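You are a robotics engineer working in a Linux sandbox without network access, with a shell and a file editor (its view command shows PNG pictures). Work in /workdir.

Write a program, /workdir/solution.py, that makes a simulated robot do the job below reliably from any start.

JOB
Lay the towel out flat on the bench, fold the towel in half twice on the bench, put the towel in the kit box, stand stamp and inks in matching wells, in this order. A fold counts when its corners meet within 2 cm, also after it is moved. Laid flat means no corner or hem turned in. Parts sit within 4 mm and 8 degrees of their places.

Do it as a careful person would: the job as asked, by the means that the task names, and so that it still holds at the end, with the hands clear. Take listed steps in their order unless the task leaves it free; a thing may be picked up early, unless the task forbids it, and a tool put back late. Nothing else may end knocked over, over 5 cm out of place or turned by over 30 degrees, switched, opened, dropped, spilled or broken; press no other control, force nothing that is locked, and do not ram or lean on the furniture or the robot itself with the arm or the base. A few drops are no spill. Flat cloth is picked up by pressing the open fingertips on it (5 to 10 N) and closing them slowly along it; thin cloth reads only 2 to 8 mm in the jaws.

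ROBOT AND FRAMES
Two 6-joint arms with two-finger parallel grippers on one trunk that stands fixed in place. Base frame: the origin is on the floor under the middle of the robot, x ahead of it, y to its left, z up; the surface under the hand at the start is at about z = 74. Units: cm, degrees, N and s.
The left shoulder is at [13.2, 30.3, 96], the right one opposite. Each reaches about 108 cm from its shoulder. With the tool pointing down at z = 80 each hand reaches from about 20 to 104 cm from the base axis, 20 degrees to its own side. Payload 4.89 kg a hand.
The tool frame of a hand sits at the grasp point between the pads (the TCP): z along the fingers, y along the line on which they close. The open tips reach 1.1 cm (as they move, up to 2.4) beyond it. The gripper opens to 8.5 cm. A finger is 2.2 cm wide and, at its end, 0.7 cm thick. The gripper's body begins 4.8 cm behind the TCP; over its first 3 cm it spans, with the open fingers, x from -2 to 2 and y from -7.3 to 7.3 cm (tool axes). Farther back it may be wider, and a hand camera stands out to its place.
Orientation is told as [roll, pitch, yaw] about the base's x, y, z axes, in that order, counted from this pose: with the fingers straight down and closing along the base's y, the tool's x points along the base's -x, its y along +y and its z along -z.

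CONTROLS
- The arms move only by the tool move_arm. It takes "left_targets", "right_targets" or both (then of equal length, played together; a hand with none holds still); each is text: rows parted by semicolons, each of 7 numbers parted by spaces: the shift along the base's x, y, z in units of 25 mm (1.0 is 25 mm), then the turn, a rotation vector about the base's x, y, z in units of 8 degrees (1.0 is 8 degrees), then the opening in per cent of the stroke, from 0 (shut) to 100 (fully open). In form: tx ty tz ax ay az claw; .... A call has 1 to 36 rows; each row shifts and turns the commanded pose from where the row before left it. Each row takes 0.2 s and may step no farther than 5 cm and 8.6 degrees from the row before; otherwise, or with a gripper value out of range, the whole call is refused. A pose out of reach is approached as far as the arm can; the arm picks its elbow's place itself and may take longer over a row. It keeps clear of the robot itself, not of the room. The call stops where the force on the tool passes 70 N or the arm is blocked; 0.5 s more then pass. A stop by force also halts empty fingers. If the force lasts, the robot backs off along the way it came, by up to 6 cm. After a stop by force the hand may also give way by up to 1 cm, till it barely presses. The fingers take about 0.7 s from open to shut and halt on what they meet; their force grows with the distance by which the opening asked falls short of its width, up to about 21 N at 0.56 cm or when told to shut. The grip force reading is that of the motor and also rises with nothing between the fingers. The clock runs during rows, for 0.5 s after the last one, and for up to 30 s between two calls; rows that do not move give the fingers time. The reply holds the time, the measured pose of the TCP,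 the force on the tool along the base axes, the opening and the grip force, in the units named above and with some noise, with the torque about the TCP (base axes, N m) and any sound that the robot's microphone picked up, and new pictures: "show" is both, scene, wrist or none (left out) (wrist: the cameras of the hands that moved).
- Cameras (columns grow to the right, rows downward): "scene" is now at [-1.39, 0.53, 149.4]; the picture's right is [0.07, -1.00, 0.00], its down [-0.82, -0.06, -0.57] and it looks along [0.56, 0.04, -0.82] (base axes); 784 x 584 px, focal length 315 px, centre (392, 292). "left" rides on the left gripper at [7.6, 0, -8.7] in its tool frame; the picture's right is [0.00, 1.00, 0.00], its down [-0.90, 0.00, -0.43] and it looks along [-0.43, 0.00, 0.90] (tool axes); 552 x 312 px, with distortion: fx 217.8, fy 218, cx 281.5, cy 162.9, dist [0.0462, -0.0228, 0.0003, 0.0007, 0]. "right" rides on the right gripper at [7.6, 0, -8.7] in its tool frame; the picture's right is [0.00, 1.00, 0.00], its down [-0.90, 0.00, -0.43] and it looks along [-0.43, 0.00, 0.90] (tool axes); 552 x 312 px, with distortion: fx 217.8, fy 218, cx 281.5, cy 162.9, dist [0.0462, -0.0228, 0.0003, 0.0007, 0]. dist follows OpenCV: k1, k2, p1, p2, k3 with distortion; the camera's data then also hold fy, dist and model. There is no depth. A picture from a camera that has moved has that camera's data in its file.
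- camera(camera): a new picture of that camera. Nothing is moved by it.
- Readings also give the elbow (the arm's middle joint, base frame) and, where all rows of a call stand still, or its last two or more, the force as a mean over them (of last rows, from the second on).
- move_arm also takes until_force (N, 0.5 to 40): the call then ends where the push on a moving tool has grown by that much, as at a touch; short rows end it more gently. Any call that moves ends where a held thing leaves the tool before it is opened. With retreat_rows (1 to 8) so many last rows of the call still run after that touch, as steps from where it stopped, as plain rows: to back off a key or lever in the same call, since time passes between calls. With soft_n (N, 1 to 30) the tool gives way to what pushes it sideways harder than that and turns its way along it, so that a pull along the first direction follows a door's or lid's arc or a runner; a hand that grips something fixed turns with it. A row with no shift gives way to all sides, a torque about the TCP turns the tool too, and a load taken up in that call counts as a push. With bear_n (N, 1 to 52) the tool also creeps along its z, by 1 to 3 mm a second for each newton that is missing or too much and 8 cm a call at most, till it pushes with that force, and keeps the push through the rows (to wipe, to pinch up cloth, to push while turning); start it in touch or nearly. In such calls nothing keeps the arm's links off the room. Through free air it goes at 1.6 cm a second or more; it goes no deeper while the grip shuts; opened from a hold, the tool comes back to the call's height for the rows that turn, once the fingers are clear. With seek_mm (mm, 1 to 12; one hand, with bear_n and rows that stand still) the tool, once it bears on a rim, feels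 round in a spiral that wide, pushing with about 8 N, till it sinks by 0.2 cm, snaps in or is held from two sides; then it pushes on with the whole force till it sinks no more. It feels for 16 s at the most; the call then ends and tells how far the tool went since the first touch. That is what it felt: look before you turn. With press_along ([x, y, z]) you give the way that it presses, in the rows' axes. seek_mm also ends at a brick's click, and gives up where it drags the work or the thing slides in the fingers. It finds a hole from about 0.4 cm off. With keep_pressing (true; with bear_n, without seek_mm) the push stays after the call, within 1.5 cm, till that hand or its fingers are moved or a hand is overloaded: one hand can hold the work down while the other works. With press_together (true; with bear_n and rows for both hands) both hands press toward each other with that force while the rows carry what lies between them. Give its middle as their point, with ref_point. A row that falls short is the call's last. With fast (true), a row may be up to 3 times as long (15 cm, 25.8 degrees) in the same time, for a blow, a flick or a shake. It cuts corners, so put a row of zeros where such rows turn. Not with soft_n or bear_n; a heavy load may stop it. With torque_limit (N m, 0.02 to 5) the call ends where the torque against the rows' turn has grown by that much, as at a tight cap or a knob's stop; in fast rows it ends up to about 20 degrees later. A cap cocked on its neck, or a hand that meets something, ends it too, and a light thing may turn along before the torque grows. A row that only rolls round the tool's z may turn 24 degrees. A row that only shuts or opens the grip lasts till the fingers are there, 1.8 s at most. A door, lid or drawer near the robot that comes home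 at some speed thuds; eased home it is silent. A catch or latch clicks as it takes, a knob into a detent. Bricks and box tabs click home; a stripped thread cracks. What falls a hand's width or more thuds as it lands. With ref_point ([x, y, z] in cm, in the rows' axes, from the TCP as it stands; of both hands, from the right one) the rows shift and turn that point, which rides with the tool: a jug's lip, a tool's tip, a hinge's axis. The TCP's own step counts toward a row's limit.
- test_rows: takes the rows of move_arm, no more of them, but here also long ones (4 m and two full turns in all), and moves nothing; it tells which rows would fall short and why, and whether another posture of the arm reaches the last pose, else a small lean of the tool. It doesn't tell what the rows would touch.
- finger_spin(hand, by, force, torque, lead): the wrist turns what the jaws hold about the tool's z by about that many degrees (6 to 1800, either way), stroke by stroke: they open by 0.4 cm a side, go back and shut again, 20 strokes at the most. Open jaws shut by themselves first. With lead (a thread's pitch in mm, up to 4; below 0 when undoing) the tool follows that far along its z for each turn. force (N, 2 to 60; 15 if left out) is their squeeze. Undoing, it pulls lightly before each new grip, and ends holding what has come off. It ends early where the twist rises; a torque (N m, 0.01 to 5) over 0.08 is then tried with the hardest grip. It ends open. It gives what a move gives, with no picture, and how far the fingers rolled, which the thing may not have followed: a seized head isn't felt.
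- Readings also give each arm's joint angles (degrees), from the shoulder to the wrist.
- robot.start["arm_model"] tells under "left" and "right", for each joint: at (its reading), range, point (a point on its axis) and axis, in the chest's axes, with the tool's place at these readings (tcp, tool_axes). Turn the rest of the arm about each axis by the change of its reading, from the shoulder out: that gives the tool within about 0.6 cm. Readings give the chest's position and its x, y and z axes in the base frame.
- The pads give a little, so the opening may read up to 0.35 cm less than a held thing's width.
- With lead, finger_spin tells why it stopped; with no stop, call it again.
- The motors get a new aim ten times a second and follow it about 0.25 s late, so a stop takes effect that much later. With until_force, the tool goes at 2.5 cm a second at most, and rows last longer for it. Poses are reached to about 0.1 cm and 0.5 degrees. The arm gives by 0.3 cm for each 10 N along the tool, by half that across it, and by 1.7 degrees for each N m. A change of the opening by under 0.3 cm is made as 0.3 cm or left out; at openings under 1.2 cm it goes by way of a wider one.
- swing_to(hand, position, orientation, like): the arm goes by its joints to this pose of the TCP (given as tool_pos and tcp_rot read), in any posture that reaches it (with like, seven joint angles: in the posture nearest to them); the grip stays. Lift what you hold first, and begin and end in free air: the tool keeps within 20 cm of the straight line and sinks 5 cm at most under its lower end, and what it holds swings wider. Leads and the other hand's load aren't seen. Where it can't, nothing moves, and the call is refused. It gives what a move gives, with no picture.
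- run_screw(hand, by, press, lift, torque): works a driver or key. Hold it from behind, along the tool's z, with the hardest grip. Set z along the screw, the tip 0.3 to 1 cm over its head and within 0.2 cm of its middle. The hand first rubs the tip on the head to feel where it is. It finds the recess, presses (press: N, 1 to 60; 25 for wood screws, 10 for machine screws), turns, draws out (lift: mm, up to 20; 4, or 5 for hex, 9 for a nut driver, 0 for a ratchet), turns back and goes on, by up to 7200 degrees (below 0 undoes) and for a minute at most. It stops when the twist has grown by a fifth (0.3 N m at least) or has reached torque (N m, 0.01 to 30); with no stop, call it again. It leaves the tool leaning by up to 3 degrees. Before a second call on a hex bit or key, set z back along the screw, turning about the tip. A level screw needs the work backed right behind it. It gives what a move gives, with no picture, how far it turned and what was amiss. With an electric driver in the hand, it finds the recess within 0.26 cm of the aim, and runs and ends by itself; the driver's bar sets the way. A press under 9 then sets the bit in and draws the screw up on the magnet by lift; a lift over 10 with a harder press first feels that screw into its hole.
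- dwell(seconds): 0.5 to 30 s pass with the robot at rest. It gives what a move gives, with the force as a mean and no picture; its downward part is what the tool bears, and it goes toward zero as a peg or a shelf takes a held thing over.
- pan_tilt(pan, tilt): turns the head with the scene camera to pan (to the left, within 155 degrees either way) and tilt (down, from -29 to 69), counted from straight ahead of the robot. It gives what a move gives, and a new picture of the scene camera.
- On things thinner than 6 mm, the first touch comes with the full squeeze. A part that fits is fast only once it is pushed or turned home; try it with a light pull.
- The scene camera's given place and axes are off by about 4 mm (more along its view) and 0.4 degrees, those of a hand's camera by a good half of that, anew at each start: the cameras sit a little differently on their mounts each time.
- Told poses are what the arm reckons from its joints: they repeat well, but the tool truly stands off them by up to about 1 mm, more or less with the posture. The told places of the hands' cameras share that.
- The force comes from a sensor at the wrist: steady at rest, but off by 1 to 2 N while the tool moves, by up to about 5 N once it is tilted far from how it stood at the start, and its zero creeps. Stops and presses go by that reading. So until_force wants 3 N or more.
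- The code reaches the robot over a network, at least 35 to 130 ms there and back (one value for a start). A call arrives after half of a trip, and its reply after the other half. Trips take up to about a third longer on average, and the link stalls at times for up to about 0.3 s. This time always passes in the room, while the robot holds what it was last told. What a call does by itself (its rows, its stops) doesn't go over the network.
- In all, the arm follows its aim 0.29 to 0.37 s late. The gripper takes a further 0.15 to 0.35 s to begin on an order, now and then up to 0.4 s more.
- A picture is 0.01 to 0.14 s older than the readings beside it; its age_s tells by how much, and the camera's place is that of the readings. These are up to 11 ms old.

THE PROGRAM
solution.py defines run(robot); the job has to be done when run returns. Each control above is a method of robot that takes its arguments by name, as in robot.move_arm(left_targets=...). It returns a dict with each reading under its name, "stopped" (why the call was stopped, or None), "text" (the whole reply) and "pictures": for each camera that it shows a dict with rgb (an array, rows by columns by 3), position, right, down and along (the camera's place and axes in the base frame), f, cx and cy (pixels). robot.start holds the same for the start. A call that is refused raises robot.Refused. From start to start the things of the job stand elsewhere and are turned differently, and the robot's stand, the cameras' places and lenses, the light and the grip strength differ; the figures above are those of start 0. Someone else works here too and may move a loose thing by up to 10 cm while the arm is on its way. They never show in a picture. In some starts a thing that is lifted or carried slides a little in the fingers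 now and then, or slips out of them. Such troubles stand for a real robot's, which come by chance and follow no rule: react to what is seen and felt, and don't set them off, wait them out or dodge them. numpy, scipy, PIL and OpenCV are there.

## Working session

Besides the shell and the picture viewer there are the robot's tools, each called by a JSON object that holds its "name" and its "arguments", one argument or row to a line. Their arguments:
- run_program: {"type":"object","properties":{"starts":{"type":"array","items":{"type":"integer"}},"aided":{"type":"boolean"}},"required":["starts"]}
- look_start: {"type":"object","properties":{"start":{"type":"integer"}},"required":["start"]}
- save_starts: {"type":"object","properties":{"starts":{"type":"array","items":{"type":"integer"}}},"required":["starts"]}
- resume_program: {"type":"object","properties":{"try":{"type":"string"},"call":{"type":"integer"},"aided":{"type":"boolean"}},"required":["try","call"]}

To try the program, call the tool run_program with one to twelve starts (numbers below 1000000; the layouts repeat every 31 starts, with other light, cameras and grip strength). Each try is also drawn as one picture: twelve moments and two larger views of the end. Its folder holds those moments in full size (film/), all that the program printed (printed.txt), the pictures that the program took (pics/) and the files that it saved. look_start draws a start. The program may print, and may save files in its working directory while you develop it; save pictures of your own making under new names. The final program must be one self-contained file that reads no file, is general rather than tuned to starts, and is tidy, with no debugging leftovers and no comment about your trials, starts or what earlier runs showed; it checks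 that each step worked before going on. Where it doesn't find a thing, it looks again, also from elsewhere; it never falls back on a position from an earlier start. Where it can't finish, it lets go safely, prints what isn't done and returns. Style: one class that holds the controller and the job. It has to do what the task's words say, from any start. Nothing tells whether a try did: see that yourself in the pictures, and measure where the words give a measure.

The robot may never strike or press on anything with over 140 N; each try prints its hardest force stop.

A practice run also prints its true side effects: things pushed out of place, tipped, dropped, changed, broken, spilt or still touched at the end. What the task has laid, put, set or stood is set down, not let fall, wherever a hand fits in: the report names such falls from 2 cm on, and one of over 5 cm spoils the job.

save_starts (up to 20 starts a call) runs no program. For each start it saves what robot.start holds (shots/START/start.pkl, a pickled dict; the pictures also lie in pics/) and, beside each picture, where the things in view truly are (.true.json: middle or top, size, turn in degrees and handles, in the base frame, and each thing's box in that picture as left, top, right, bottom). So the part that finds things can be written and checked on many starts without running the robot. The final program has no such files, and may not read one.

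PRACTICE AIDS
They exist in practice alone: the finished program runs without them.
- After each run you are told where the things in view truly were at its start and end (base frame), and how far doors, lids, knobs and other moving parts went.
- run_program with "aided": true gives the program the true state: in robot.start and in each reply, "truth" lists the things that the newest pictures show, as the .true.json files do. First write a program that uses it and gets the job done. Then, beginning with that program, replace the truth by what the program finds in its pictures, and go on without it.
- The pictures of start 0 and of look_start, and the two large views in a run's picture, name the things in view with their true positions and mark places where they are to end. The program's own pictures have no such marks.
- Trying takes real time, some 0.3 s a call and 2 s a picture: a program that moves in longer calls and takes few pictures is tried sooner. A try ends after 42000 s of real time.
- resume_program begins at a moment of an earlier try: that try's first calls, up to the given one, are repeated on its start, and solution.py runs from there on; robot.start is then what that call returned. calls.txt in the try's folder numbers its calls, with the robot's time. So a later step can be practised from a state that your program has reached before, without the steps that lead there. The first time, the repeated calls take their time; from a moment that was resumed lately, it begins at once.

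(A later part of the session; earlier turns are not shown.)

```bash
cd /workdir && cat > tmp/e46.py <<'EOF'
import sys,re; sys.path.insert(0,'dev')
from ed import *
sub('00_head.py','from itertools import combinations, permutations, product','from itertools import combinations, permutations, product')
sub('00_head.py','''SWEEP = ((-2.5, -0.7), (-8.5, -8.7), (-11.5, -12.7))    # quickly, so that a free hem lands trailing
''','''FLING = ((-24, 0), (-16, 0), (-8, 0), (0, 0), (0, -2), (-7, -9), (-14, -17), (-17, -20))    # ahead, up
''')
sub('00_head.py','''END_BITES = (3.2, 4.0, 4.6)
BAY_FALL = ((0.06, 1.0), (0.25, 0.84), (0.6, 0.55), (0.9, 0.15), (1.0, 0.0))    # shares of way and drop
''','''TOW_POINT = PAD_LONG - 6.8      # from the middle of the once folded towel
TOW_BAR = 27.0                  # from there back to the point that the towel swivels about
CLASP_DEPTH, CLASP_WING = 2.5, 5.5      # of the fingertips from the towel's end and from its hems
CLASP_TILT, CLASP_OPENING = 65.0, 7.0
CREASE_BITES = (2.0, 2.8, 3.6)
''')
method('10_arm.py','pose','''
    def pose_of(self, tip, turn):
        fingers = turn.apply([0.0, 0.0, -1.0])
        lean = np.degrees(np.arccos(np.clip(-fingers[2], -1, 1))) * self.unit(fingers[:2])
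        pose = self.at(tip, tip[2], 0.0, lean)
        pose[3] = (self.turn_of(pose).inv() * turn).as_rotvec(degrees=True)[2]
        return pose

    def pose(self, hand):
        """The hand's present pose, with its yaw counted the way that the wrist can turn."""
        turn = Rotation.from_euler("xyz", self.state[hand + "_tcp_rot"], degrees=True)
        tip = self.state[hand + "_tool_pos"] + turn.apply([0.0, 0.0, -TIP])
        return self.unwound(hand, self.pose_of(tip, turn))
''')
sub('10_arm.py','''        floor = np.select([self.depth_in_bay(points) > 1, self.depth_in_box(points) > -1,
                           self.clearance(points) < 1],
                          [TRAY_Z, TRAY_Z + BOX_DEPTH, TRAY_Z + STAMP_HEIGHT], BENCH_Z)
        return float((points[:, 2] - floor).min())
''','''        return float((points[:, 2] - self.ground(points, 1.0)).min())

    def ground(self, points, radius):
        """The height of what lies under these points, or this near to them."""
        return np.select([self.depth_in_bay(points) > radius, self.depth_in_box(points) > -radius,
                          self.clearance(points) < radius, self.on_bench(points) > -radius],
                         [TRAY_Z, TRAY_Z + BOX_DEPTH, TRAY_Z + STAMP_HEIGHT, BENCH_Z])

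    def manageable(self, hand, poses, opening):
        """The first so many poses of a path that the arm can follow without unwinding its wrist."""
        part, twist = [], 0.0
        for pose in poses:
            joints = self.posture(hand, pose)
            bulges = np.array([joints.knuckle, joints.corner, joints.wrist])
            if (abs(joints.twist - twist) > 180 or not self.comfortable(hand, pose, 0.8)
                    or self.headroom(pose, opening) < 0.7
                    or (bulges[:, 2] - self.ground(bulges, 8.0)).min() < 9):
                break
            part, twist = part + [pose], joints.twist
        return part
''')
sub('30_survey.py','''back=edges[0][0], depth=edges[0][1],
''','''back=edges[0][0], depth=edges[0][1],
            left=edges[1][0], brink=edges[1][1],
''')
sub('40_towel_see.py','''        far_left = (corners - shape.centre) @ (self.site.ahead + 0.6 * self.site.left)''','''        far_left = (corners - shape.centre) @ (self.site.ahead + self.site.left)''')
# ---- flattening
f='50_towel_hold.py'
sub(f,'''                grips = None if stuck and shape.area < 0.9 * TOWEL_AREA else self.best_pair(shape)
                if grips:''','''                pairs = [] if stuck and shape.area < 0.9 * TOWEL_AREA else self.likely_pairs(shape)
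                if pairs and pairs[0].doubt < 3 and any(map(self.tug, pairs[0].ends)):
                    continue
                grips = self.best_pair(pairs)
                if grips:''')
sub(f,'return sides < 2.3 and corners < 4.2','return sides < 3.6 and corners < 4.2')
method(f,'best_pair','''
    def likely_pairs(self, shape):
        """Pairs of tips to spread the towel by, the most promising first; rather not those just laid."""
        pairs, wide_open = [], shape.area > 0.65 * TOWEL_AREA
        for ends in combinations([tip for tip in self.tips_of(shape) if tip.angle < 147], 2):
            first, second = (tip.point for tip in ends)
            if (self.gap(first, second) > TOWEL_SHORT + 3
                    or wide_open and abs((first - second) @ self.site.left) > TOWEL_SHORT - 2):
                nearness = (shape.centre - (first + second) / 2) @ self.site.ahead
                doubt = self.doubt(shape, *ends) + wide_open * nearness / 20
                pairs.append(SimpleNamespace(ends=ends, doubt=doubt + 1.5 * all(map(self.was_laid, ends))))
        return sorted(pairs, key=lambda pair: pair.doubt)

    def best_pair(self, pairs):
        """Grips on the most promising pair of tips that the hands can take; or None."""
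        best, least = None, 4.5
        for pair in pairs:
            for left, right in permutations(pair.ends):
                if pair.doubt > least or self.unit(left.point - right.point) @ self.site.left < -0.2:
                    continue
                grips = self.plan_pair({"left": left, "right": right}, NEAR)
                if grips:
                    cost = pair.doubt + 0.1 * sum(grip.cost for grip in grips.values())
                    if cost < least:
                        best, least = grips, cost
        return best

    def tug(self, tip):
        """Slide a tip toward the site if the fingers have no room round it.  True if that was done."""
        if self.elbow_room(tip.point + tip.out) > 2.0 or self.misses_at(tip) > 1:
            return False
        self.misses.append(tip.point)
        for depth in (6, 9):
            start = np.append(tip.point - depth * tip.out, self.heading(tip.out))
            plan = self.plan_shove(np.linspace(start, self.shifted(
                start, 7 * self.unit(self.site.centre - tip.point)), 3), (0,))
            if plan:
                self.shove(plan)
                return True
        return False
''')
method(f,'spread','''
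    def spread(self, grips):
        """Hang the towel from two corners, pull it taut, and lay it on the site."""
        grips = self.take(grips)
        hem, starts = grips["left"].tip.hem, {hand: self.pose(hand) for hand in HANDS}
        span = self.gap(*starts.values()) - 1.5
        aside, paths = min(span - TOWEL_LONG + 5, 0) / 2, {}
        for hand, grip in grips.items():
            hung = self.at(self.on_site(0, aside + SIDE[hand] * span / 2), BENCH_Z, grip.hung_yaw)
            paths[hand] = self.arc(starts[hand], hung, ((0.2, 20), (1, TOWEL_SHORT + 4)))
        self.carry(paths, step=3.5, ease=6)
        span = self.tauten(TOWEL_DIAGONAL, {"left": 1.0, "right": 0.0})
        if self.holding() == ["left"] or (span < TOWEL_SHORT and len(self.holding()) == 2):
            self.set_jaws(["right"], STROKE)
            self.trail()
            return
        berth = self.berth(grips, span)
        self.fling(grips, span, berth)
        for hand, grip in grips.items():
            places = berth.middle + SIDE[hand] * np.outer(np.arange(span / 2, 12, -0.5), berth.left)
            out = -self.toward(self.heading(berth.ahead) - SIDE[hand] * grip.slant)
            place = next((place for place in places if self.elbow_room(place + 3 * out) > 2.6), places[-1])
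            last = self.laying_pose(hand, place, BENCH_Z + 1.0, grip.last_yaw + berth.turn, out)
            paths[hand] = self.arc(self.pose(hand), last, ((0.89, 3.0), (1, 1.0)))
        self.carry(paths, step=2.5, ease=3)
        self.release_corners(hem, berth.ahead)
        self.towel_near = self.site.centre

    def berth(self, grips, span):
        """Where to lay the line between the hands: a hem on the site, a diagonal where it has room."""
        def placed(drop, turn=0, ahead=0, left=0):
            angle = self.site.angle + turn
            return SimpleNamespace(middle=self.on_site(ahead, left) + (PAD_SHORT - drop) * self.toward(angle),
                                   ahead=self.toward(angle), left=self.toward(angle + 90), turn=turn, drop=drop)

        def trouble(berth):
            margins = []
            for hand, grip in grips.items():
                tips = berth.middle + [SIDE[hand] * (span / 2 + 2.5) * berth.left,
                                       SIDE[hand] * 9 * berth.left + berth.drop * berth.ahead]
                twist = self.posture(hand, self.at(tips[0], BENCH_Z, 0.0)).twist + grip.last_yaw + berth.turn
                margins += [*self.elbow_room(tips) - 4, (WRIST_RANGE - abs(twist)) / 2,
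                            *0.6 * (102 - np.linalg.norm(tips - self.arms[hand].base[:2], axis=1))]
            return np.exp(-0.6 * np.array(margins)).sum() + abs(berth.turn) / 60

        if span < TOWEL_LONG:
            return placed(TOWEL_SHORT - 2.2)
        return min((placed(TOWEL_AREA / TOWEL_DIAGONAL, *change)
                    for change in product(range(-28, 15, 7), range(-6, 10, 3), range(-6, 10, 3))), key=trouble)

    def fling(self, grips, span, berth):
        """Swing the hanging towel out and back down, so that its free hem lands trailing."""
        reach = min(berth.drop + 6.5, self.bench.depth - 8 - berth.middle @ self.bench.back)
        paths = {}
        for hand, grip in grips.items():
            place = berth.middle + reach * berth.ahead + SIDE[hand] * (span - 0.6) / 2 * berth.left
            farthest = self.allowed(hand, self.at(place, BENCH_Z + berth.drop + 4.3, grip.hung_yaw + berth.turn))
            paths[hand] = [self.raised(self.shifted(farthest, ahead * berth.ahead), up) for ahead, up in FLING]
        self.carry({hand: path[:1] for hand, path in paths.items()}, step=3.0, ease=5)
        self.play({hand: self.pose(hand) + path[1:] - path[0] for hand, path in paths.items()},
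                  [1] * (len(FLING) - 1), fast=True)
''')
sub(f,'def release_corners(self, hem):','def release_corners(self, hem, ahead):')
sub(f,'np.sign(out @ self.site.ahead) * out','np.sign(out @ ahead) * out')
s=open('src/60_fold.py').read(); s=s[:s.index('    def end_hold')].replace('self.release_corners(grips["left"].tip.hem)','self.release_corners(grips["left"].tip.hem, self.site.ahead)')
s+='''    def fold_crosswise(self, tolerance):
        """Fold the strip end over end.  Gives the heading of the new crease from the middle.

        Both layers are taken by their faces, for which the end has to jut over the bench's edge.
        """
        for _ in range(4):
            shape = self.inspect(TOWEL_LONG, PAD_SHORT, tolerance)
            placing = self.placing(shape, self.heading(self.bench.left))
            if self.bench.brink - self.clasp_place(placing) @ self.bench.left < 12:
                break
            self.shove(self.plan_tow(placing))
        else:
            raise RuntimeError("the towel could not be drawn to the edge of the bench")
        clasp = self.jut_out(shape)
        self.clasp_end(clasp)
        self.turn_over(clasp)
        return self.heading(clasp.out)

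    def clasp_place(self, placing):
        """The point on the strip's end where the fingers are to take it."""
        out = self.toward(placing[2])
        return placing[:2] + PAD_LONG * out + (CLASP_WING - PAD_SHORT / 2) * self.leftward(out)

    def plan_tow(self, placing):
        """A shove that tows the strip by its end to a place near the edge where it can be clasped."""
        def towed(track):
            axle, route = track[0] - TOW_BAR * self.toward(placing[2]), []
            for point in track:
                way = self.unit(point - axle)
                axle = point - TOW_BAR * way
                route.append([*point - TOW_POINT * way, self.heading(way)])
            return np.array(route)[::3]

        def cost(route):
            return (self.grazing(route, TOWEL_LONG) + abs(route[-1, 2] - self.heading(left))
                    + 0.1 * abs(np.diff(route[:, 2])).sum())

        left, back = self.bench.left, self.bench.back
        start, options = placing[:2] + TOW_POINT * self.toward(placing[2]), []
        way = (self.bench.brink - 5.0 - PAD_LONG + TOW_POINT - start @ left) * left
        for veer in np.linspace(-0.45, 0.1, 12) * np.linalg.norm(way):
            route = min((towed(start + np.outer(np.linspace(0, 1, 37), way)
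                               + np.outer(np.interp(range(37), bends, (0, veer)), back))
                         for bends in combinations(range(0, 37, 6), 2)), key=cost)
            out = self.toward(route[-1, 2])
            clasp = self.plan_clasp(self.clasp_place(route[-1]), out, TOWEL_LONG)
            if clasp:
                options.append((cost(route) + clasp.cost, route))
        for _, route in sorted(options, key=lambda option: option[0]):
            plan = self.plan_shove(route, (TOW_POINT,))
            if plan:
                return plan
        raise RuntimeError("the towel can't be towed to the edge of the bench")

    def plan_clasp(self, end, out, length):
        """How the left hand can take a strip's end, once that is drawn out over the edge; or None."""
        options = sorted(product((0, 10, 20, 28, 36), (-45, -35, -25, -15), (-90, 90)),
                         key=lambda option: option[0] + option[1])
        for lean, last_tilt, turn in options:
            beyond = 0.6 + 1.1 * (np.sin(np.radians(lean)) + abs(out @ self.bench.back))
            clasp = SimpleNamespace(
                point=end + (self.bench.brink + beyond - end @ self.bench.left) / (out @ self.bench.left) * out,
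                out=out, yaw=self.heading(out) + turn, lean=lean, last_tilt=last_tilt,
                cost=(lean + last_tilt) / 3)
            goal = clasp.point - (length - 2 * CLASP_DEPTH) * out
            poses = [self.under_end(clasp, 4.5, -3.6), self.under_end(clasp, 0, -3.6),
                     *self.turning_path(clasp, goal), self.tilted(clasp, goal - 5 * out, 2.4, last_tilt)]
            if len(self.manageable("left", poses, 1.6)) == len(poses):
                return clasp
        return None

    def tilted(self, clasp, point, height, tilt):
        """A pose of the clasping hand, its fingers tilted along the strip toward the far end."""
        upright = self.at(point, BENCH_Z + height, clasp.yaw, -clasp.lean * self.leftward(clasp.out))
        tilting = self.turn_of(self.at(point, 0.0, 0.0, -tilt * clasp.out))
        return self.pose_of(upright[:3], tilting * self.turn_of(upright))

    def under_end(self, clasp, outward, height, opening=CLASP_OPENING):
        """The pose that has the lower fingertip so far out from where it clasps, and so high."""
        pose = self.tilted(clasp, clasp.point + outward * clasp.out, height, CLASP_TILT)
        level, up = self.toward(CLASP_TILT)
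        pose[:3] += opening / 2 * np.append(-level * clasp.out, up) + self.shortening(opening) * self.fingers_of(pose)
        return pose

    def turning_path(self, clasp, goal):
        """Three poses up and three down, with the cloth always hanging plumb from the fingers."""
        half, middle, out = self.gap(clasp.point, goal) / 2, (clasp.point + goal) / 2, clasp.out
        return [self.tilted(clasp, *stop) for stop in (
            (clasp.point - 0.6 * out, 3.0, 0.8 * CLASP_TILT), (clasp.point - 3.5 * out, 6.5, 0.5 * CLASP_TILT),
            (middle, half + 1.4, 0), ((middle + goal) / 2, half / 2 + 2.4, 0.2 * clasp.last_tilt),
            (goal + 3.1 * out, 6.5, 0.55 * clasp.last_tilt), (goal, 1.9, clasp.last_tilt))]

    def jut_out(self, shape):
        """Measure the strip and the bench's edge, and draw the one over the other.  Gives the clasp."""
        end = self.clasp_place(self.placing(shape, self.heading(self.bench.left)))
        self.travel({"left": self.overhead("left", end, 25)}, opening=STROKE)
        picture = self.picture("left")
        self.bench.brink = self.brink_in(picture, end)
        shape = self.silhouette(shape.pictures + [picture], shape.centre, 40, 0.1) or shape
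        placing, corners = self.placing(shape, self.heading(self.bench.left)), self.corners_of(shape)[FAR]
        out, lifted, lying = self.toward(placing[2]), corners["left"], corners["right"]
        end = lifted.point - CLASP_WING * lifted.ahead
        clasp = self.plan_clasp(end, out, self.gap(lifted.point, lying.point))
        way = clasp.point + CLASP_DEPTH * out - end if clasp else None
        plan = clasp and self.plan_shove(np.array([placing, self.shifted(placing, way)]), (TOW_POINT,))
        if not plan:
            raise RuntimeError("the end of the folded towel is out of reach")
        self.shove(plan)
        clasp.corner = self.changed(lying, point=lying.point + way)
        clasp.inset = (lifted.point + way - clasp.point) @ out * out + CLASP_WING * self.leftward(out)
        return clasp

    def brink_in(self, picture, near):
        """How far to the left the bench ends beside a point, by a picture taken from above."""
        across = self.bench.brink + np.arange(-3.5, 3.5, 0.05)
        points = np.array([[[*along * self.bench.back + out * self.bench.left, BENCH_Z] for out in across]
                           for along in near @ self.bench.back + np.arange(-12, 12.1, 0.5)])
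        rgb, valid = self.sample(picture, points)
        warmth = (self.warmth(rgb) * valid.all(axis=1)[:, None]).sum(axis=0)
        return across[ndimage.gaussian_filter1d(warmth, 3, order=1).argmin()]

    def clasp_end(self, clasp):
        """Bring one finger up under the jutting end, and shut the other down on it."""
        self.travel({"left": self.under_end(clasp, 4.5, -3.6)}, opening=CLASP_OPENING)
        for outward in (0.0, 0.5, 1.0):
            if self.move({"left": [self.under_end(clasp, outward, height) for height in (-3.6, 0.2)]},
                         step=0.5, ease=1, until_force=5):
                break
        else:
            raise RuntimeError("the edge of the bench is in the finger's way")
        widths = np.linspace(CLASP_OPENING, 0.0, 9)
        rows = self.rows_along("left", np.array([self.under_end(clasp, 0, 0, width) for width in widths]))
        rows[:, 6] = 100 * widths[1:] / STROKE
        self.send({"left": rows})
        self.set_jaws(["left"], 0.0)

    def turn_over(self, clasp):
        """Lift the clasped end, see where the other end lies, and lay the one on the other."""
        corner, path = clasp.corner, self.turning_path(clasp, clasp.corner.point + clasp.inset)
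        self.make_way("left", path)
        self.carry({"left": path[:3]}, step=2.0)
        point = self.sight(corner, [self.picture("left")])
        self.carry({"left": self.turning_path(clasp, point + clasp.inset)[3:]}, step=2.0)
        self.release({"left": -clasp.out}, draw=5.5)
        self.towel_near = point + PAD_LONG / 2 * clasp.out - PAD_SHORT / 2 * corner.ahead
'''
open('src/60_fold.py','w').write(s)
open('src/57_shove.py','w').write('''
    # ------------------------------------------------------------------ shoving cloth about

    def placing(self, shape, heading):
        """Middle (x, y) and heading of the folded towel, which heads roughly this way."""
        corners = self.box_round(shape).corners
        sides = np.roll(corners, -1, axis=0) - corners
        turns = [self.wrap(self.heading(way) - heading) for way in sides - np.roll(sides, 2, axis=0)]
        return np.append(corners.mean(axis=0), heading + min(turns, key=abs))

    def grazing(self, route, length):
        """How badly the folded towel comes too near to other things, or an edge, along a route."""
        ahead = self.toward(route[:, 2])
        rim = route[:, None, :2] + RIM * [length, PAD_SHORT] @ np.stack([ahead.T, self.leftward(ahead).T], axis=1)
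        return 5 * np.maximum(3 - self.elbow_room(rim).min(axis=1), 0).sum()

    def plan_shove(self, route, leads):
        """The hand and poses that follow most of a route, bearing on one spot of the cloth; or None.

        That spot lies ahead of the placings by one of the `leads`.
        """
        best, most = None, -np.inf
        for lean, lead, turn, hand in product((0, 15, -15, 27, -27, 38, -38), leads, range(0, 360, 30), HANDS):
            strain = abs(lean) / 14 + lead / 10
            if len(route) - strain <= most or 0 < lead > max(leads) + 1 - 4.4 * abs(np.sin(np.radians(turn))):
                continue
            poses = []
            for *middle, heading in route:
                spot, facing = middle + lead * self.toward(heading), self.toward(heading + turn)
                if self.elbow_room(spot + np.outer((-4.4, 4.4), self.leftward(facing))).min() < 2.2:
                    break
                poses.append(self.at(spot, BENCH_Z + 0.5, heading + turn, lean * facing))
            poses = self.manageable(hand, poses, 8.0)
            if len(poses) > 1 and len(poses) - strain > most:
                best, most = SimpleNamespace(hand=hand, poses=poses, last=route[len(poses) - 1]), len(poses) - strain
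        return best

    def shove(self, plan):
        """Press two spread fingertips on the cloth and slide it over the bench."""
        hand, poses = plan.hand, plan.poses
        self.make_way(hand, poses)
        self.touch_down({hand: self.raised(poses[0], -1.5)}, {hand: 8.0})
        self.send({hand: [[0, 0, 0, 0, 0, 0, 100 * 8.0 / STROKE]] * 2}, bear_n=5, press_along=[0, 0, -1])
        self.move({hand: [self.shifted(pose, z=self.pose(hand)[2]) for pose in poses[1:]]},
                  step=1.8, bear_n=5, press_along=[0, 0, -1])
        self.lift([hand], 9)
        self.towel_near = self.towel_near + self.pose(hand)[:2] - poses[0][:2]
''')
open('src/65_box.py','w').write('''
    # ------------------------------------------------------------------ into the box

    def box_towel(self, heading, tolerance):
        """Slide the towel behind the box, then draw it by its crease over the wall into the bay.

        It never hangs free, so its layers stay as they are.
        """
        bites = CREASE_BITES
        self.find_box()
        self.mark_obstacles()
        for _ in range(8):
            placing = self.placing(self.inspect(PAD_LONG, PAD_SHORT, tolerance), heading)
            ready, heading = self.ready_placing(placing[2]), placing[2]
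            entry = self.plan_entry(placing, bites[0])
            if entry is None or self.gap(placing, ready) > 2.5 or abs(heading - ready[2]) > 7:
                plan = self.plan_shove(self.route(placing, ready), (0, 4, 7.5))
                if plan is None:
                    break
                self.shove(plan)
                self.towel_near, heading = plan.last[:2], plan.last[2]
            elif self.take_crease(entry):
                self.draw_in(entry, tolerance)
                return
            else:
                bites = np.roll(bites, -1)
        raise RuntimeError("the towel could not be brought to the box")

    def ready_placing(self, heading):
        """Where the towel has to lie, crease toward the box, for a hand to draw it in."""
        away = self.box.along * np.sign(self.box.along @ self.bench.back)
        heading += self.wrap(self.heading(-away) - heading)
        for gap, aside in product((7.5, 8.5, 6.5, 5.0, 3.5), (0, -2, 2, -4, 4)):
            middle = self.box.bay + (BOX_HALF + gap + PAD_LONG / 2) * away + aside * self.box.across
            if all(self.plan_entry(np.append(middle + error * away, heading), CREASE_BITES[0])
                   for error in (0.5, -0.5)):
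                return np.append(middle, heading)
        raise RuntimeError("no hand reaches behind the box")

    def plan_entry(self, placing, bite):
        """A grip on the crease, with the pose in which that is laid in the bay; or None."""
        out = self.toward(placing[2])
        inward = self.box.along * np.sign(self.box.along @ out)
        middle = placing[:2] + (PAD_LONG - bite + 0.8) / 2 * out
        goal, entries = self.box.bay + (PAD_LONG / 2 - bite) * inward, []
        for hand in HANDS:
            for pose in self.stances(hand, middle, out, self.roll_over(4 * LAYER, bite + 0.8), bite + 0.8):
                for slope in (25, 15, 5, -5):
                    yaw = pose[3] + self.wrap(self.heading(inward) - placing[2])
                    last = self.at(goal, TRAY_Z + 1.5, yaw, pose[4:6] - slope * inward)
                    if len(self.manageable(hand, [self.raised(pose, 2), last], 1.6)) == 2:
                        entries.append(SimpleNamespace(hand=hand, pose=pose, out=out, bite=bite, last=last,
                                                       inward=inward, cost=3 * np.hypot(*pose[4:6]) - slope))
        return min(entries, key=lambda entry: entry.cost, default=None)

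    def route(self, start, goal):
        """Placings that lead the folded towel to a goal, round whatever stands in between."""
        def cost(route):
            span = np.min([np.linalg.norm(route[:, :2] + 7 * self.toward(route[:, 2]).T - arm.base[:2], axis=1)
                           for arm in self.arms.values()], axis=0)
            way = np.linalg.norm(np.diff(route, axis=0) * [1, 1, 0.2], axis=1).sum()
            return self.grazing(route, PAD_LONG) + max(span.max(), 90) + 0.2 * way

        vias = [(start + goal) / 2 + [x, y, share * (goal[2] - start[2])] for x, y, share
                in product(range(-6, 31, 3), range(-24, 25, 6), (0, -0.5, -0.25, 0.25, 0.5))]
        return min((np.vstack([np.linspace(start, via, 7), np.linspace(via, goal, 7)[1:]])
                    for via in vias), key=cost)

    def take_crease(self, entry):
        """Pinch the crease.  If the jaws get no firm hold, smooth it out again and give False."""
        self.pinch({entry.hand: entry}, 4 * LAYER)
        if self.width(entry.hand) > FIRM:
            return True
        self.lift([entry.hand], -3.5, step=0.4, ease=1, until_force=3.5)
        self.stroke({entry.hand: entry.out}, 7.0, 4, (0, 8, 5))
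        self.lift([entry.hand], 9)
        return False

    def draw_in(self, entry, tolerance):
        """Draw the pinched towel over the wall, lay it in the bay, and see that it lies there."""
        hand, start = entry.hand, self.pose(entry.hand)
        path = [self.at(start[:2] + entry.inward, BENCH_Z + 7, start[3], start[4:6] - 25 * entry.inward),
                self.shifted(entry.last, -3 * entry.inward, BENCH_Z + 6), entry.last]
        self.make_way(hand, path)
        self.carry({hand: path}, step=1.2, ease=3)
        self.release({hand: entry.inward}, draw=1.4)
        self.towel_near = self.box.bay
        self.find_box()
        shape = self.inspect(PAD_LONG, PAD_SHORT, tolerance + 1.5)
        if self.depth_in_bay(shape.outline).min() < -1.0:
            raise RuntimeError("the towel hangs over the wall of the box")
''')
EOF
python3 tmp/e46.py && cat dev/build.sh && python3 - <<'EOF'
s=open('/workdir/tmp/fake.py').read()
s=s[:s.index("if __name__")]+'''if __name__=='__main__':
  import time
  I=lambda v:str(np.round(v).astype(int).tolist()).replace(' ','')
  for s in map(int,sys.argv[1:]):
    j=fake(s); j.shape=shp(j,j.on_site(0,0),j.site.left,47.3,34.4); o=[]
    j.bench.left=np.array([0,1.]); j.bench.brink=LAY[s][1]+79; j.brink_in=lambda p,n:j.bench.brink
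    g=j.best_pair(j.likely_pairs(j.shape)); b=j.berth(g,54); o.append('berth'+I([*b.middle,b.turn]))
    j.spread(g); j.sight=lambda c,p:c.point
    j.fold_lengthwise(j.shape); j.shape=shp(j,j.towel_near,j.site.left,47.3,17.2); t=time.time(); j.L=47.3; T=j.T
    sh,ce,di=j.shove,j.clasp_end,j.draw_in
    def shove(p): sh(p); j.shape=shp(j,p.last[:2],j.toward(p.last[2]),j.L,17.2); o.append(p.hand[0]+I([*p.last,np.hypot(*p.poses[0][4:6])]))
    j.shove=shove; j.clasp_end=lambda c:(o.append('CL'+I([*c.point,c.yaw,c.lean,c.last_tilt])),ce(c)); j.draw_in=lambda e,t:(o.append('IN'+e.hand[0]+I([*e.pose[4:6],*e.last[4:6]])),di(e,t))
    try:
        j.W=.6; j.holding=lambda:[h for h in HANDS if j.opening[h]==0]; h=j.fold_crosswise(2); j.L=23.6; j.shape=shp(j,j.towel_near,j.toward(h),23.6,17.2); j.box_towel(h,2)
    except RuntimeError as e: o.append(str(e)[4:40]*('hangs' not in str(e)))
    print(s,I(j.site.centre),round(j.T-T),round(time.time()-t),round(j.low,1),*o,flush=True)
'''
open('/workdir/tmp/fake.py','w').write(s)
EOF
dev/build.sh dev/harness.py; (python3 tmp/fake.py 0 1 3 4 5 7 8 9 & python3 tmp/fake.py 11 12 16 17 22 25 26 29; wait) 2>&1 | cut -c1-260
```

```text
#!/bin/bash
# usage: build.sh [wrapper files]
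cd /workdir; cat src/*.py > dev/core.py; cat dev/core.py "$@" > solution.py; python3 -m py_compile solution.py
0 [82,1] 30 1 27.0 berth[65,8,-7] l[67,66,95,0] end of the folded towel is out of re
11 [77,5] 116 2 8.9 berth[63,11,0] l[71,41,90,0] l[71,49,90,0] CL[74,70,0,0,-45] l[73,-1,180,0] INl[6,0,11,0] 
1 [68,19] 113 1 8.6 berth[65,21,-28] l[62,29,90,0] CL[65,50,0,0,-45] r[93,-21,180,0] INr[6,0,11,0] 
12 [76,25] 120 2 3.3 berth[59,18,7] l[64,61,94,0] l[63,69,94,0] CL[65,91,4,20,-45] l[73,19,180,0] INr[6,0,11,0] 
3 [66,29] 114 2 11.7 berth[60,31,-28] l[60,39,90,0] CL[63,60,0,0,-45] r[93,-11,180,15] INl[6,0,11,0] 
16 [87,7] 132 2 8.4 berth[71,13,-14] l[67,72,106,0] l[64,80,106,0] CL[61,101,196,28,-45] l[83,29,180,0] INr[6,13,11,13] 
4 [69,34] 102 2 16.4 berth[66,36,-28] l[63,44,90,0] CL[66,65,0,0,-45] l[98,-6,180,15] INl[6,0,11,0] 
17 [86,29] 56 1 26.6 berth[79,28,-21] l[77,40,80,0] CL[83,61,-10,20,-45] and reaches behind the box
5 [79,15] 108 2 22.1 berth[69,16,-21] l[72,24,90,0] CL[75,45,0,0,-35] r[108,-26,180,27] INr[6,0,11,0] 
22 [90,0] 2 1 29.1 berth[73,4,-7] towel can't be towed to the edge of 
7 [66,24] 113 1 7.9 berth[65,15,14] l[60,34,90,0] CL[63,55,0,0,-45] r[88,-16,180,0] INl[6,0,11,0] 
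25 [65,10] 106 1 9.5 berth[65,9,-28] l[59,19,90,0] CL[62,40,0,0,-45] r[93,-31,180,0] INr[6,0,11,0] 
26 [77,25] 9 0 13.6 berth[66,30,-28] end of the folded towel is out of re
8 [72,21] 111 1 8.5 berth[63,25,-28] l[69,36,75,0] CL[78,56,-15,10,-45] r[78,-16,180,0] INl[6,0,11,0] 
29 [71,-6] 103 1 -1.3 berth[65,-4,-28] l[65,5,90,0] CL[68,26,0,36,-45] r[98,-46,180,0] INr[6,0,11,0] 
9 [74,20] 112 2 20.6 berth[68,19,-28] l[68,29,90,0] CL[71,50,0,0,-45] r[103,-21,180,27] INr[6,0,11,0] 
```

```bash
cd /workdir && cat > tmp/why.py <<'EOF'
import sys; sys.path.insert(0,'tmp')
from fake import *
def why(j,poses):
    tw=0
    for i,p in enumerate(poses):
        q=j.posture('left',p); b=np.array([q.knuckle,q.corner,q.wrist])
        r='J'*int(abs(q.twist-tw)>180)+'R'*int(q.spare<.8)+'T'*int(abs(q.twist)>168)+'C'*int(q.cramped)+'H'*int(j.headroom(p,1.6)<.7)+'B'*int((b[:,2]-j.ground(b,8)).min()<9)
        if r: return r+str(i)
        tw=q.twist
    return 'ok'
for s,x,h in eval(sys.argv[1]):
    j=fake(s); j.bench.left=np.array([0,1.]); j.bench.brink=LAY[s][1]+79; out=j.toward(h); o=[]
    for turn in(-90,90):
      for lean in (-20,-10,0,10,20,28,36,44):
        c=SimpleNamespace(point=np.array([x,j.bench.brink+1]),out=out,yaw=h+turn,lean=lean,last_tilt=-25); g=c.point-42.3*out
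        P=[j.under_end(c,4.5,-3.6),j.under_end(c,0,-3.6),*j.turning_path(c,g),j.tilted(c,g-5*out,2.4,-25)]
        o.append(why(j,P))
      o.append('|')
    print(s,x,h,j.bench.brink,round(float(j.on_bench(np.array([x,j.bench.brink]))),1),*o)
EOF
python3 tmp/why.py "[(0,68,95),(0,64,95),(22,76,105),(22,70,105),(26,77,75),(26,72,85),(29,68,90),(5,75,90)]"
```

```text
0 68 95 94.5 -3.1 R0 R0 R0 R0 R0 R0 ok B7 | R0 R0 R0 R0 R0 R0 ok B7 |
0 64 95 94.5 -3.1 R0 R0 R0 R0 R0 R0 ok B7 | R0 R0 R0 R0 R0 R0 ok B7 |
22 76 105 89.5 1.6 R0 R0 R0 R0 R0 H1 H1 HB0 | R0 R0 R0 R0 R0 H1 H1 B0 |
22 70 105 89.5 1.6 R0 R0 R0 R0 H1 H1 H1 H0 | R0 R0 R0 R0 H1 H1 H1 HB1 |
26 77 75 59.5 -0.8 R0 R0 R0 ok ok ok ok ok | R0 R0 R0 T6 T6 T6 T8 ok |
26 72 85 59.5 -0.8 R0 ok ok ok ok ok ok ok | R0 T5 T5 T5 T5 T5 T5 T5 |
29 68 90 24.5 -0.3 R6 R6 R7 R8 ok ok ok ok | J4 J4 T3 T3 T1 T0 ok ok |
5 75 90 44.5 0.0 R7 R8 ok ok ok ok ok ok | JT4 JT4 JT4 JT4 JT4 T3 T1 T0 |
```

```bash
cd /workdir && cat > tmp/e46b.py <<'EOF'
import sys,re; sys.path.insert(0,'dev')
from ed import *
f='30_survey.py'
sub(f,'''        inside = np.min([grid.points[..., 0] - ROOM[0] - 5,
                         *(edge - grid.points[..., :2] @ way for way, edge in edges)], axis=0)
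''','''        inside = self.within(grid, edges)
''')
sub(f,'''            grid=grid, inside=inside, back=edges[0][0], depth=edges[0][1],
''','''            grid=grid, edges=edges, inside=inside, back=edges[0][0], depth=edges[0][1],
''')
sub(f,'''    def round_things(''','''    @staticmethod
    def within(grid, edges):
        """How far each cell of the map is from the nearest edge of the bench, or from the robot."""
        return np.min([grid.points[..., 0] - ROOM[0] - 5,
                       *(edge - grid.points[..., :2] @ way for way, edge in edges)], axis=0)

    def find_brink(self, near):
        """Measure the bench's left edge, level with a point, from above.  Gives the picture taken."""
        bench = self.bench
        foot = near + (bench.brink - near @ bench.left) * bench.left
        self.travel({"left": self.overhead("left", foot - 5 * bench.left, 0.0)}, opening=STROKE)
        picture, across = self.picture("left"), np.arange(-4.0, 8.0, 0.05)
        rgb, valid = self.sample(picture, [[[*foot + along * bench.back + out * bench.left, BENCH_Z]
                                            for out in across] for along in np.arange(-9, 9.1, 0.5)])
        warmth = valid.all(axis=1) @ np.maximum(self.warmth(rgb), 0.1)
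        bench.brink += across[ndimage.gaussian_filter1d(warmth, 3, order=1).argmin()]
        bench.edges[1] = bench.left, bench.brink
        bench.inside = self.within(bench.grid, bench.edges)
        return picture

    def round_things(''')
f='40_towel_see.py'
sub(f,'def overhead(self, hand, point, height):','def overhead(self, hand, point, yaw):')
sub(f,'pose = self.at(point, 0.0, self.site.angle - 90 * SIDE[hand], 3','pose = self.at(point, 0.0, yaw, 3')
sub(f,'* outward, BENCH_Z + height)','* outward, BENCH_Z + 25)')
sub(f,'corner.point + corner.aside, 25)','corner.point + corner.aside, self.site.angle - 90 * SIDE[hand])')
f='60_fold.py'
method(f,'brink_in','')
sub(f,'''        end = self.clasp_place(self.placing(shape, self.heading(self.bench.left)))
        self.travel({"left": self.overhead("left", end, 25)}, opening=STROKE)
        picture = self.picture("left")
        self.bench.brink = self.brink_in(picture, end)
        shape = self.silhouette(shape.pictures + [picture], shape.centre, 40, 0.1) or shape
''','')
sub(f,'''"""Measure the strip and the bench's edge, and draw the one over the other.  Gives the clasp."""''','''"""Draw the strip straight on until its end juts over the bench's edge.  Gives the clasp."""''')
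sub(f,'''            if self.bench.brink - self.clasp_place''','''            picture = self.find_brink(self.clasp_place(placing))
            if self.bench.brink - self.clasp_place''')
sub(f,'clasp = self.jut_out(shape)','clasp = self.jut_out(self.silhouette(shape.pictures + [picture], shape.centre, 40, 0.1) or shape)')
sub(f,'self.plan_clasp(self.clasp_place(route[-1]), out, TOWEL_LONG)','self.plan_clasp(self.clasp_place(route[-1]) + 2 * back, out, TOWEL_LONG)')
method(f,'plan_clasp','''
    def plan_clasp(self, end, out, length):
        """How the left hand can take a strip's end, once that is drawn out over the edge; or None."""
        clasps = [SimpleNamespace(out=out, yaw=self.heading(out) + turn, lean=lean, tilt=tilt, last_tilt=last,
                                  cost=(lean - tilt + 1.5 * last) / 3) for lean, tilt, last, turn
                  in product((0, 12, 22, 30, 37), (65, 52), (-45, -35, -22), (-90, 90))]
        for clasp in sorted(clasps, key=lambda clasp: clasp.cost):
            beyond = 0.6 + 1.1 * (np.sin(np.radians(clasp.lean)) + abs(out @ self.bench.back))
            clasp.point = end + (self.bench.brink + beyond - end @ self.bench.left) / (out @ self.bench.left) * out
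            goal = clasp.point - (length - 2 * CLASP_DEPTH) * out
            poses = [self.under_end(clasp, 4.0, -3.2), self.under_end(clasp, 0, -3.2),
                     *self.turning_path(clasp, goal), self.tilted(clasp, goal - 5 * out, 2.4, clasp.last_tilt)]
            if len(self.manageable("left", poses, 1.6)) == len(poses):
                return clasp
        return None
''')
s=open('src/'+f).read().replace('CLASP_TILT','clasp.tilt').replace('4.5, -3.6','4.0, -3.2').replace('(-3.6, 0.2)','(-3.2, 0.2)'); open('src/'+f,'w').write(s)
sub('00_head.py','CLASP_TILT, CLASP_OPENING = 65.0, 7.0','CLASP_OPENING = 7.0')
sub('00_head.py','PAD_LONG - 6.8 ','PAD_LONG - 7.5 ')
f='65_box.py'
sub(f,'''        for hand in HANDS:
            for pose in self.stances(hand, middle, out, self.roll_over(4 * LAYER, bite + 0.8), bite + 0.8):''','''        for hand, roll in product(HANDS, self.roll_over(4 * LAYER, bite + 0.8) + np.array([0, 5, 10])):
            for pose in self.stances(hand, middle, out, roll, bite + 0.8):''')
sub(f,'for slope in (25, 15, 5, -5)','for slope in (20, 10, 0, -10)')
sub('tmp/fake.py','j.bench.brink=LAY[s][1]+79; j.brink_in=lambda p,n:j.bench.brink','j.bench.brink=LAY[s][1]+79; j.find_brink=lambda n:None; j.bench.inside=np.min([41.5,79]-abs(j.bench.grid.points[...,:2]-LAY[s]),axis=2)')
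sub('tmp/fake.py',"b=j.berth(g,54); o.append('berth'+I([*b.middle,b.turn]))","")
EOF
python3 tmp/e46b.py; dev/build.sh dev/harness.py; (python3 tmp/fake.py 0 2 5 15 18 & python3 tmp/fake.py 16 17 22 26 29; wait) 2>&1 | cut -c1-260
```

```text
16 [87,7] 120 3 27.2 l[64,72,108,0] l[61,80,108,0] CL[57,101,18,22,-45] l[83,29,180,0] INl[6,0,-4,0] 
0 [82,1] 123 3 1.8 l[65,66,99,0] l[64,74,99,0] CL[63,95,9,12,-45] l[78,24,180,0] INr[6,0,16,0] 
17 [86,29] 88 2 26.6 l[77,40,80,0] CL[84,61,-10,22,-45] l[108,6,180,27] l[109,1,180,38] towel could not be brought to the bo
2 [82,1] 122 3 4.9 l[66,61,97,0] l[65,69,97,0] CL[65,91,7,22,-45] l[78,19,180,0] INr[6,0,16,0] 
5 [79,15] 106 2 17.7 l[72,24,90,0] CL[75,45,0,12,-45] r[108,-26,180,27] INr[6,0,16,0] 
22 [90,0] 119 3 27.2 l[75,61,100,0] l[73,69,100,0] CL[73,91,10,30,-45] l[88,19,180,0] INl[6,0,16,0] 
26 [77,25] 109 2 13.4 l[75,41,75,0] CL[83,61,-15,22,-45] l[83,-11,180,0] INl[6,0,16,0] 
15 [79,25] 124 3 26.1 l[72,34,90,0] CL[75,55,0,0,-45] l[105,-4,180,38] r[108,-16,180,27] INr[6,0,16,0] 
29 [71,-6] 101 2 -1.5 l[65,5,90,0] CL[68,26,0,37,-45] r[98,-46,180,0] INr[6,0,16,0] 
18 [87,4] 122 3 6.4 l[68,66,100,0] l[67,74,100,0] CL[66,96,10,22,-45] l[83,24,180,0] INr[6,0,16,0] 
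```

```bash
cd /workdir && python3 - <<'EOF'
import sys; sys.path.insert(0,'dev')
from ed import *
sub('57_shove.py','''            strain = abs(lean) / 14 + lead / 10
            if len(route) - strain <= most or 0 < lead > max(leads) + 1 - 4.4 * abs(np.sin(np.radians(turn))):
''','''            stagger = 4.4 * abs(np.sin(np.radians(turn))) * (lead > 0)
            strain = abs(lean) / 14 + (lead + stagger) / 10
            if len(route) - strain <= most or lead + stagger > max(leads) + 2.3:
''')
open('dev/gaps.py','w').write('''
def after(name,tag,look=False):
    f=getattr(Dev,name)
    def wrapper(self,*a,**k):
        hands=a[0] if isinstance(a[0] if a else 0,dict) else [getattr(a[0],'hand','left')] if a else HANDS
        if self.phase and name.startswith('release'):
            for h in hands: self.call('camera',camera=h)
            gaps(self,self.phase+'.hold'); log('>> w',*[(h[0],self.width(h),0) for h in hands])
        if name=='shove': log('>> SHOVE',self.n,a[0].hand[0],r1(a[0].poses[0]),r1(a[0].poses[-1]))
        r=f(self,*a,**k)
        if self.phase:
            if look:
                for h in hands: self.call('camera',camera=h)
            if name=='find_brink': log('>> BRINK',self.n,r1(a[0]+(self.bench.brink-a[0]@self.bench.left)*self.bench.left),round(self.heading(self.bench.back),1)); return r
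            gaps(self,self.phase+'.'+tag)
            if name=='find_towel':
                b=self.box_round(r); b and log('>> BOX',self.n,b.sides,b.missing,round(b.stray,1),r1(self.placing(r,90)))
            if name=='pinch': log('>> w',*[(h[0],self.width(h),float(g.bite),round(np.hypot(*g.pose[4:6]))) for h,g in a[0].items()])
            if name=='jut_out': K=np.array(self.truth['towel']['own_corners'])-[*r.point,74.1]; log('>> JUT',self.n,r1(r.point),round(self.heading(r.out)),r.lean,r.tilt,r.last_tilt,[r1([k[:2]@r.out,-k[:2]@self.leftward(r.out),k[2]]) for k in K if np.linalg.norm(k)<20])
            if name=='clasp_end': log('>> CLASP',self.n,self.width('left'))
            if name=='sight' and 'towel' in self.truth:
                K=np.array(self.truth['towel']['own_corners'])[:,:2]-r; log('>> SIGHT',self.n,r1(r-a[0].point),[r1([k@a[0].aside,k@a[0].ahead]) for k in K if np.linalg.norm(k)<5])
        return r
    setattr(Dev,name,wrapper)
Dev.phase=''
after('release','rel',True); after('find_towel','see'); after('pinch','pin',True)
after('iron_at','br',True); after('sight','top'); after('shove','shv',True); after('find_brink',''); after('jut_out','jut'); after('clasp_end','cl',True)
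''')
open('dev/x.py','w').write('''
@guarded
def run(j):
    j.survey(); log('>> @site',j.site.centre,j.site.angle)
    for k in range(2):
        j.phase=''; shape=j.lay_flat(); log('>> FLAT',j.n,round(j.state['time']))
        try:
            j.phase='f1'; j.fold_lengthwise(shape)
            j.phase='f2'; h=j.fold_crosswise(4.5)
            j.phase='bx'; j.box_towel(h,5); log('>> BOXED',j.n,round(j.state['time']))
        except RuntimeError as e:
            log('>> ERR',j.n,str(e)[:100]); j.phase=''; j.put_down()
        j.laid=[]; j.phase=''
        if j.state['time']>330: return
        try:
            shape=j.find_towel()
            if shape.area<.6*TOWEL_AREA: j.fetch(shape)
        except RuntimeError: j.put_down()
class Late(Exception): pass
_ft=Dev.find_towel
def _limited(self,*a):
    if self.state['time']>(700 if self.phase else 450): raise Late()
    return _ft(self,*a)
Dev.find_towel=_limited
Dev.limit=750
Dev.smooth_out=lambda j,s,t:KitJob.smooth_out(j,s,t if j.state['time']<260 else 2.4)
''')
EOF
dev/build.sh dev/harness.py dev/gaps.py dev/x.py; python3 dev/lint.py 2>&1 | tail -8; python3 tmp/fake.py 17 | cut -c1-200
python3 - <<'EOF'
import sys; sys.path.insert(0,'/workdir/tmp'); sys.path.insert(0,'/workdir/dev')
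from fake import *
j=fake(1); j.bench.left=np.array([0,1.]); j.bench.brink=48.; j.bench.edges=[(np.array([1.,0]),120),0]
j.picture=lambda c:j.prepared('scene',j.robot.start['pictures']['scene']); j.find_brink(np.array([60.,30])); print(j.bench.brink)
j.shape=shp(j,j.on_site(0,7),j.site.left,47.3,34.4); print([j.tug(t) for t in j.tips_of(j.shape)])
EOF
```

```text
unused survey
unused lay_flat
unused fold_lengthwise
unused fold_crosswise
unused box_towel
unused KitJob
2085 lines; 81 long
17 [86,29] 140 3 26.6 l[77,40,80,0] CL[84,61,-10,22,-45] l[108,6,180,27] l[109,1,180,38] r[113,-11,180,38] INr[16,21,16,21] 
49.74999999999998
[True, False, False, True]
```

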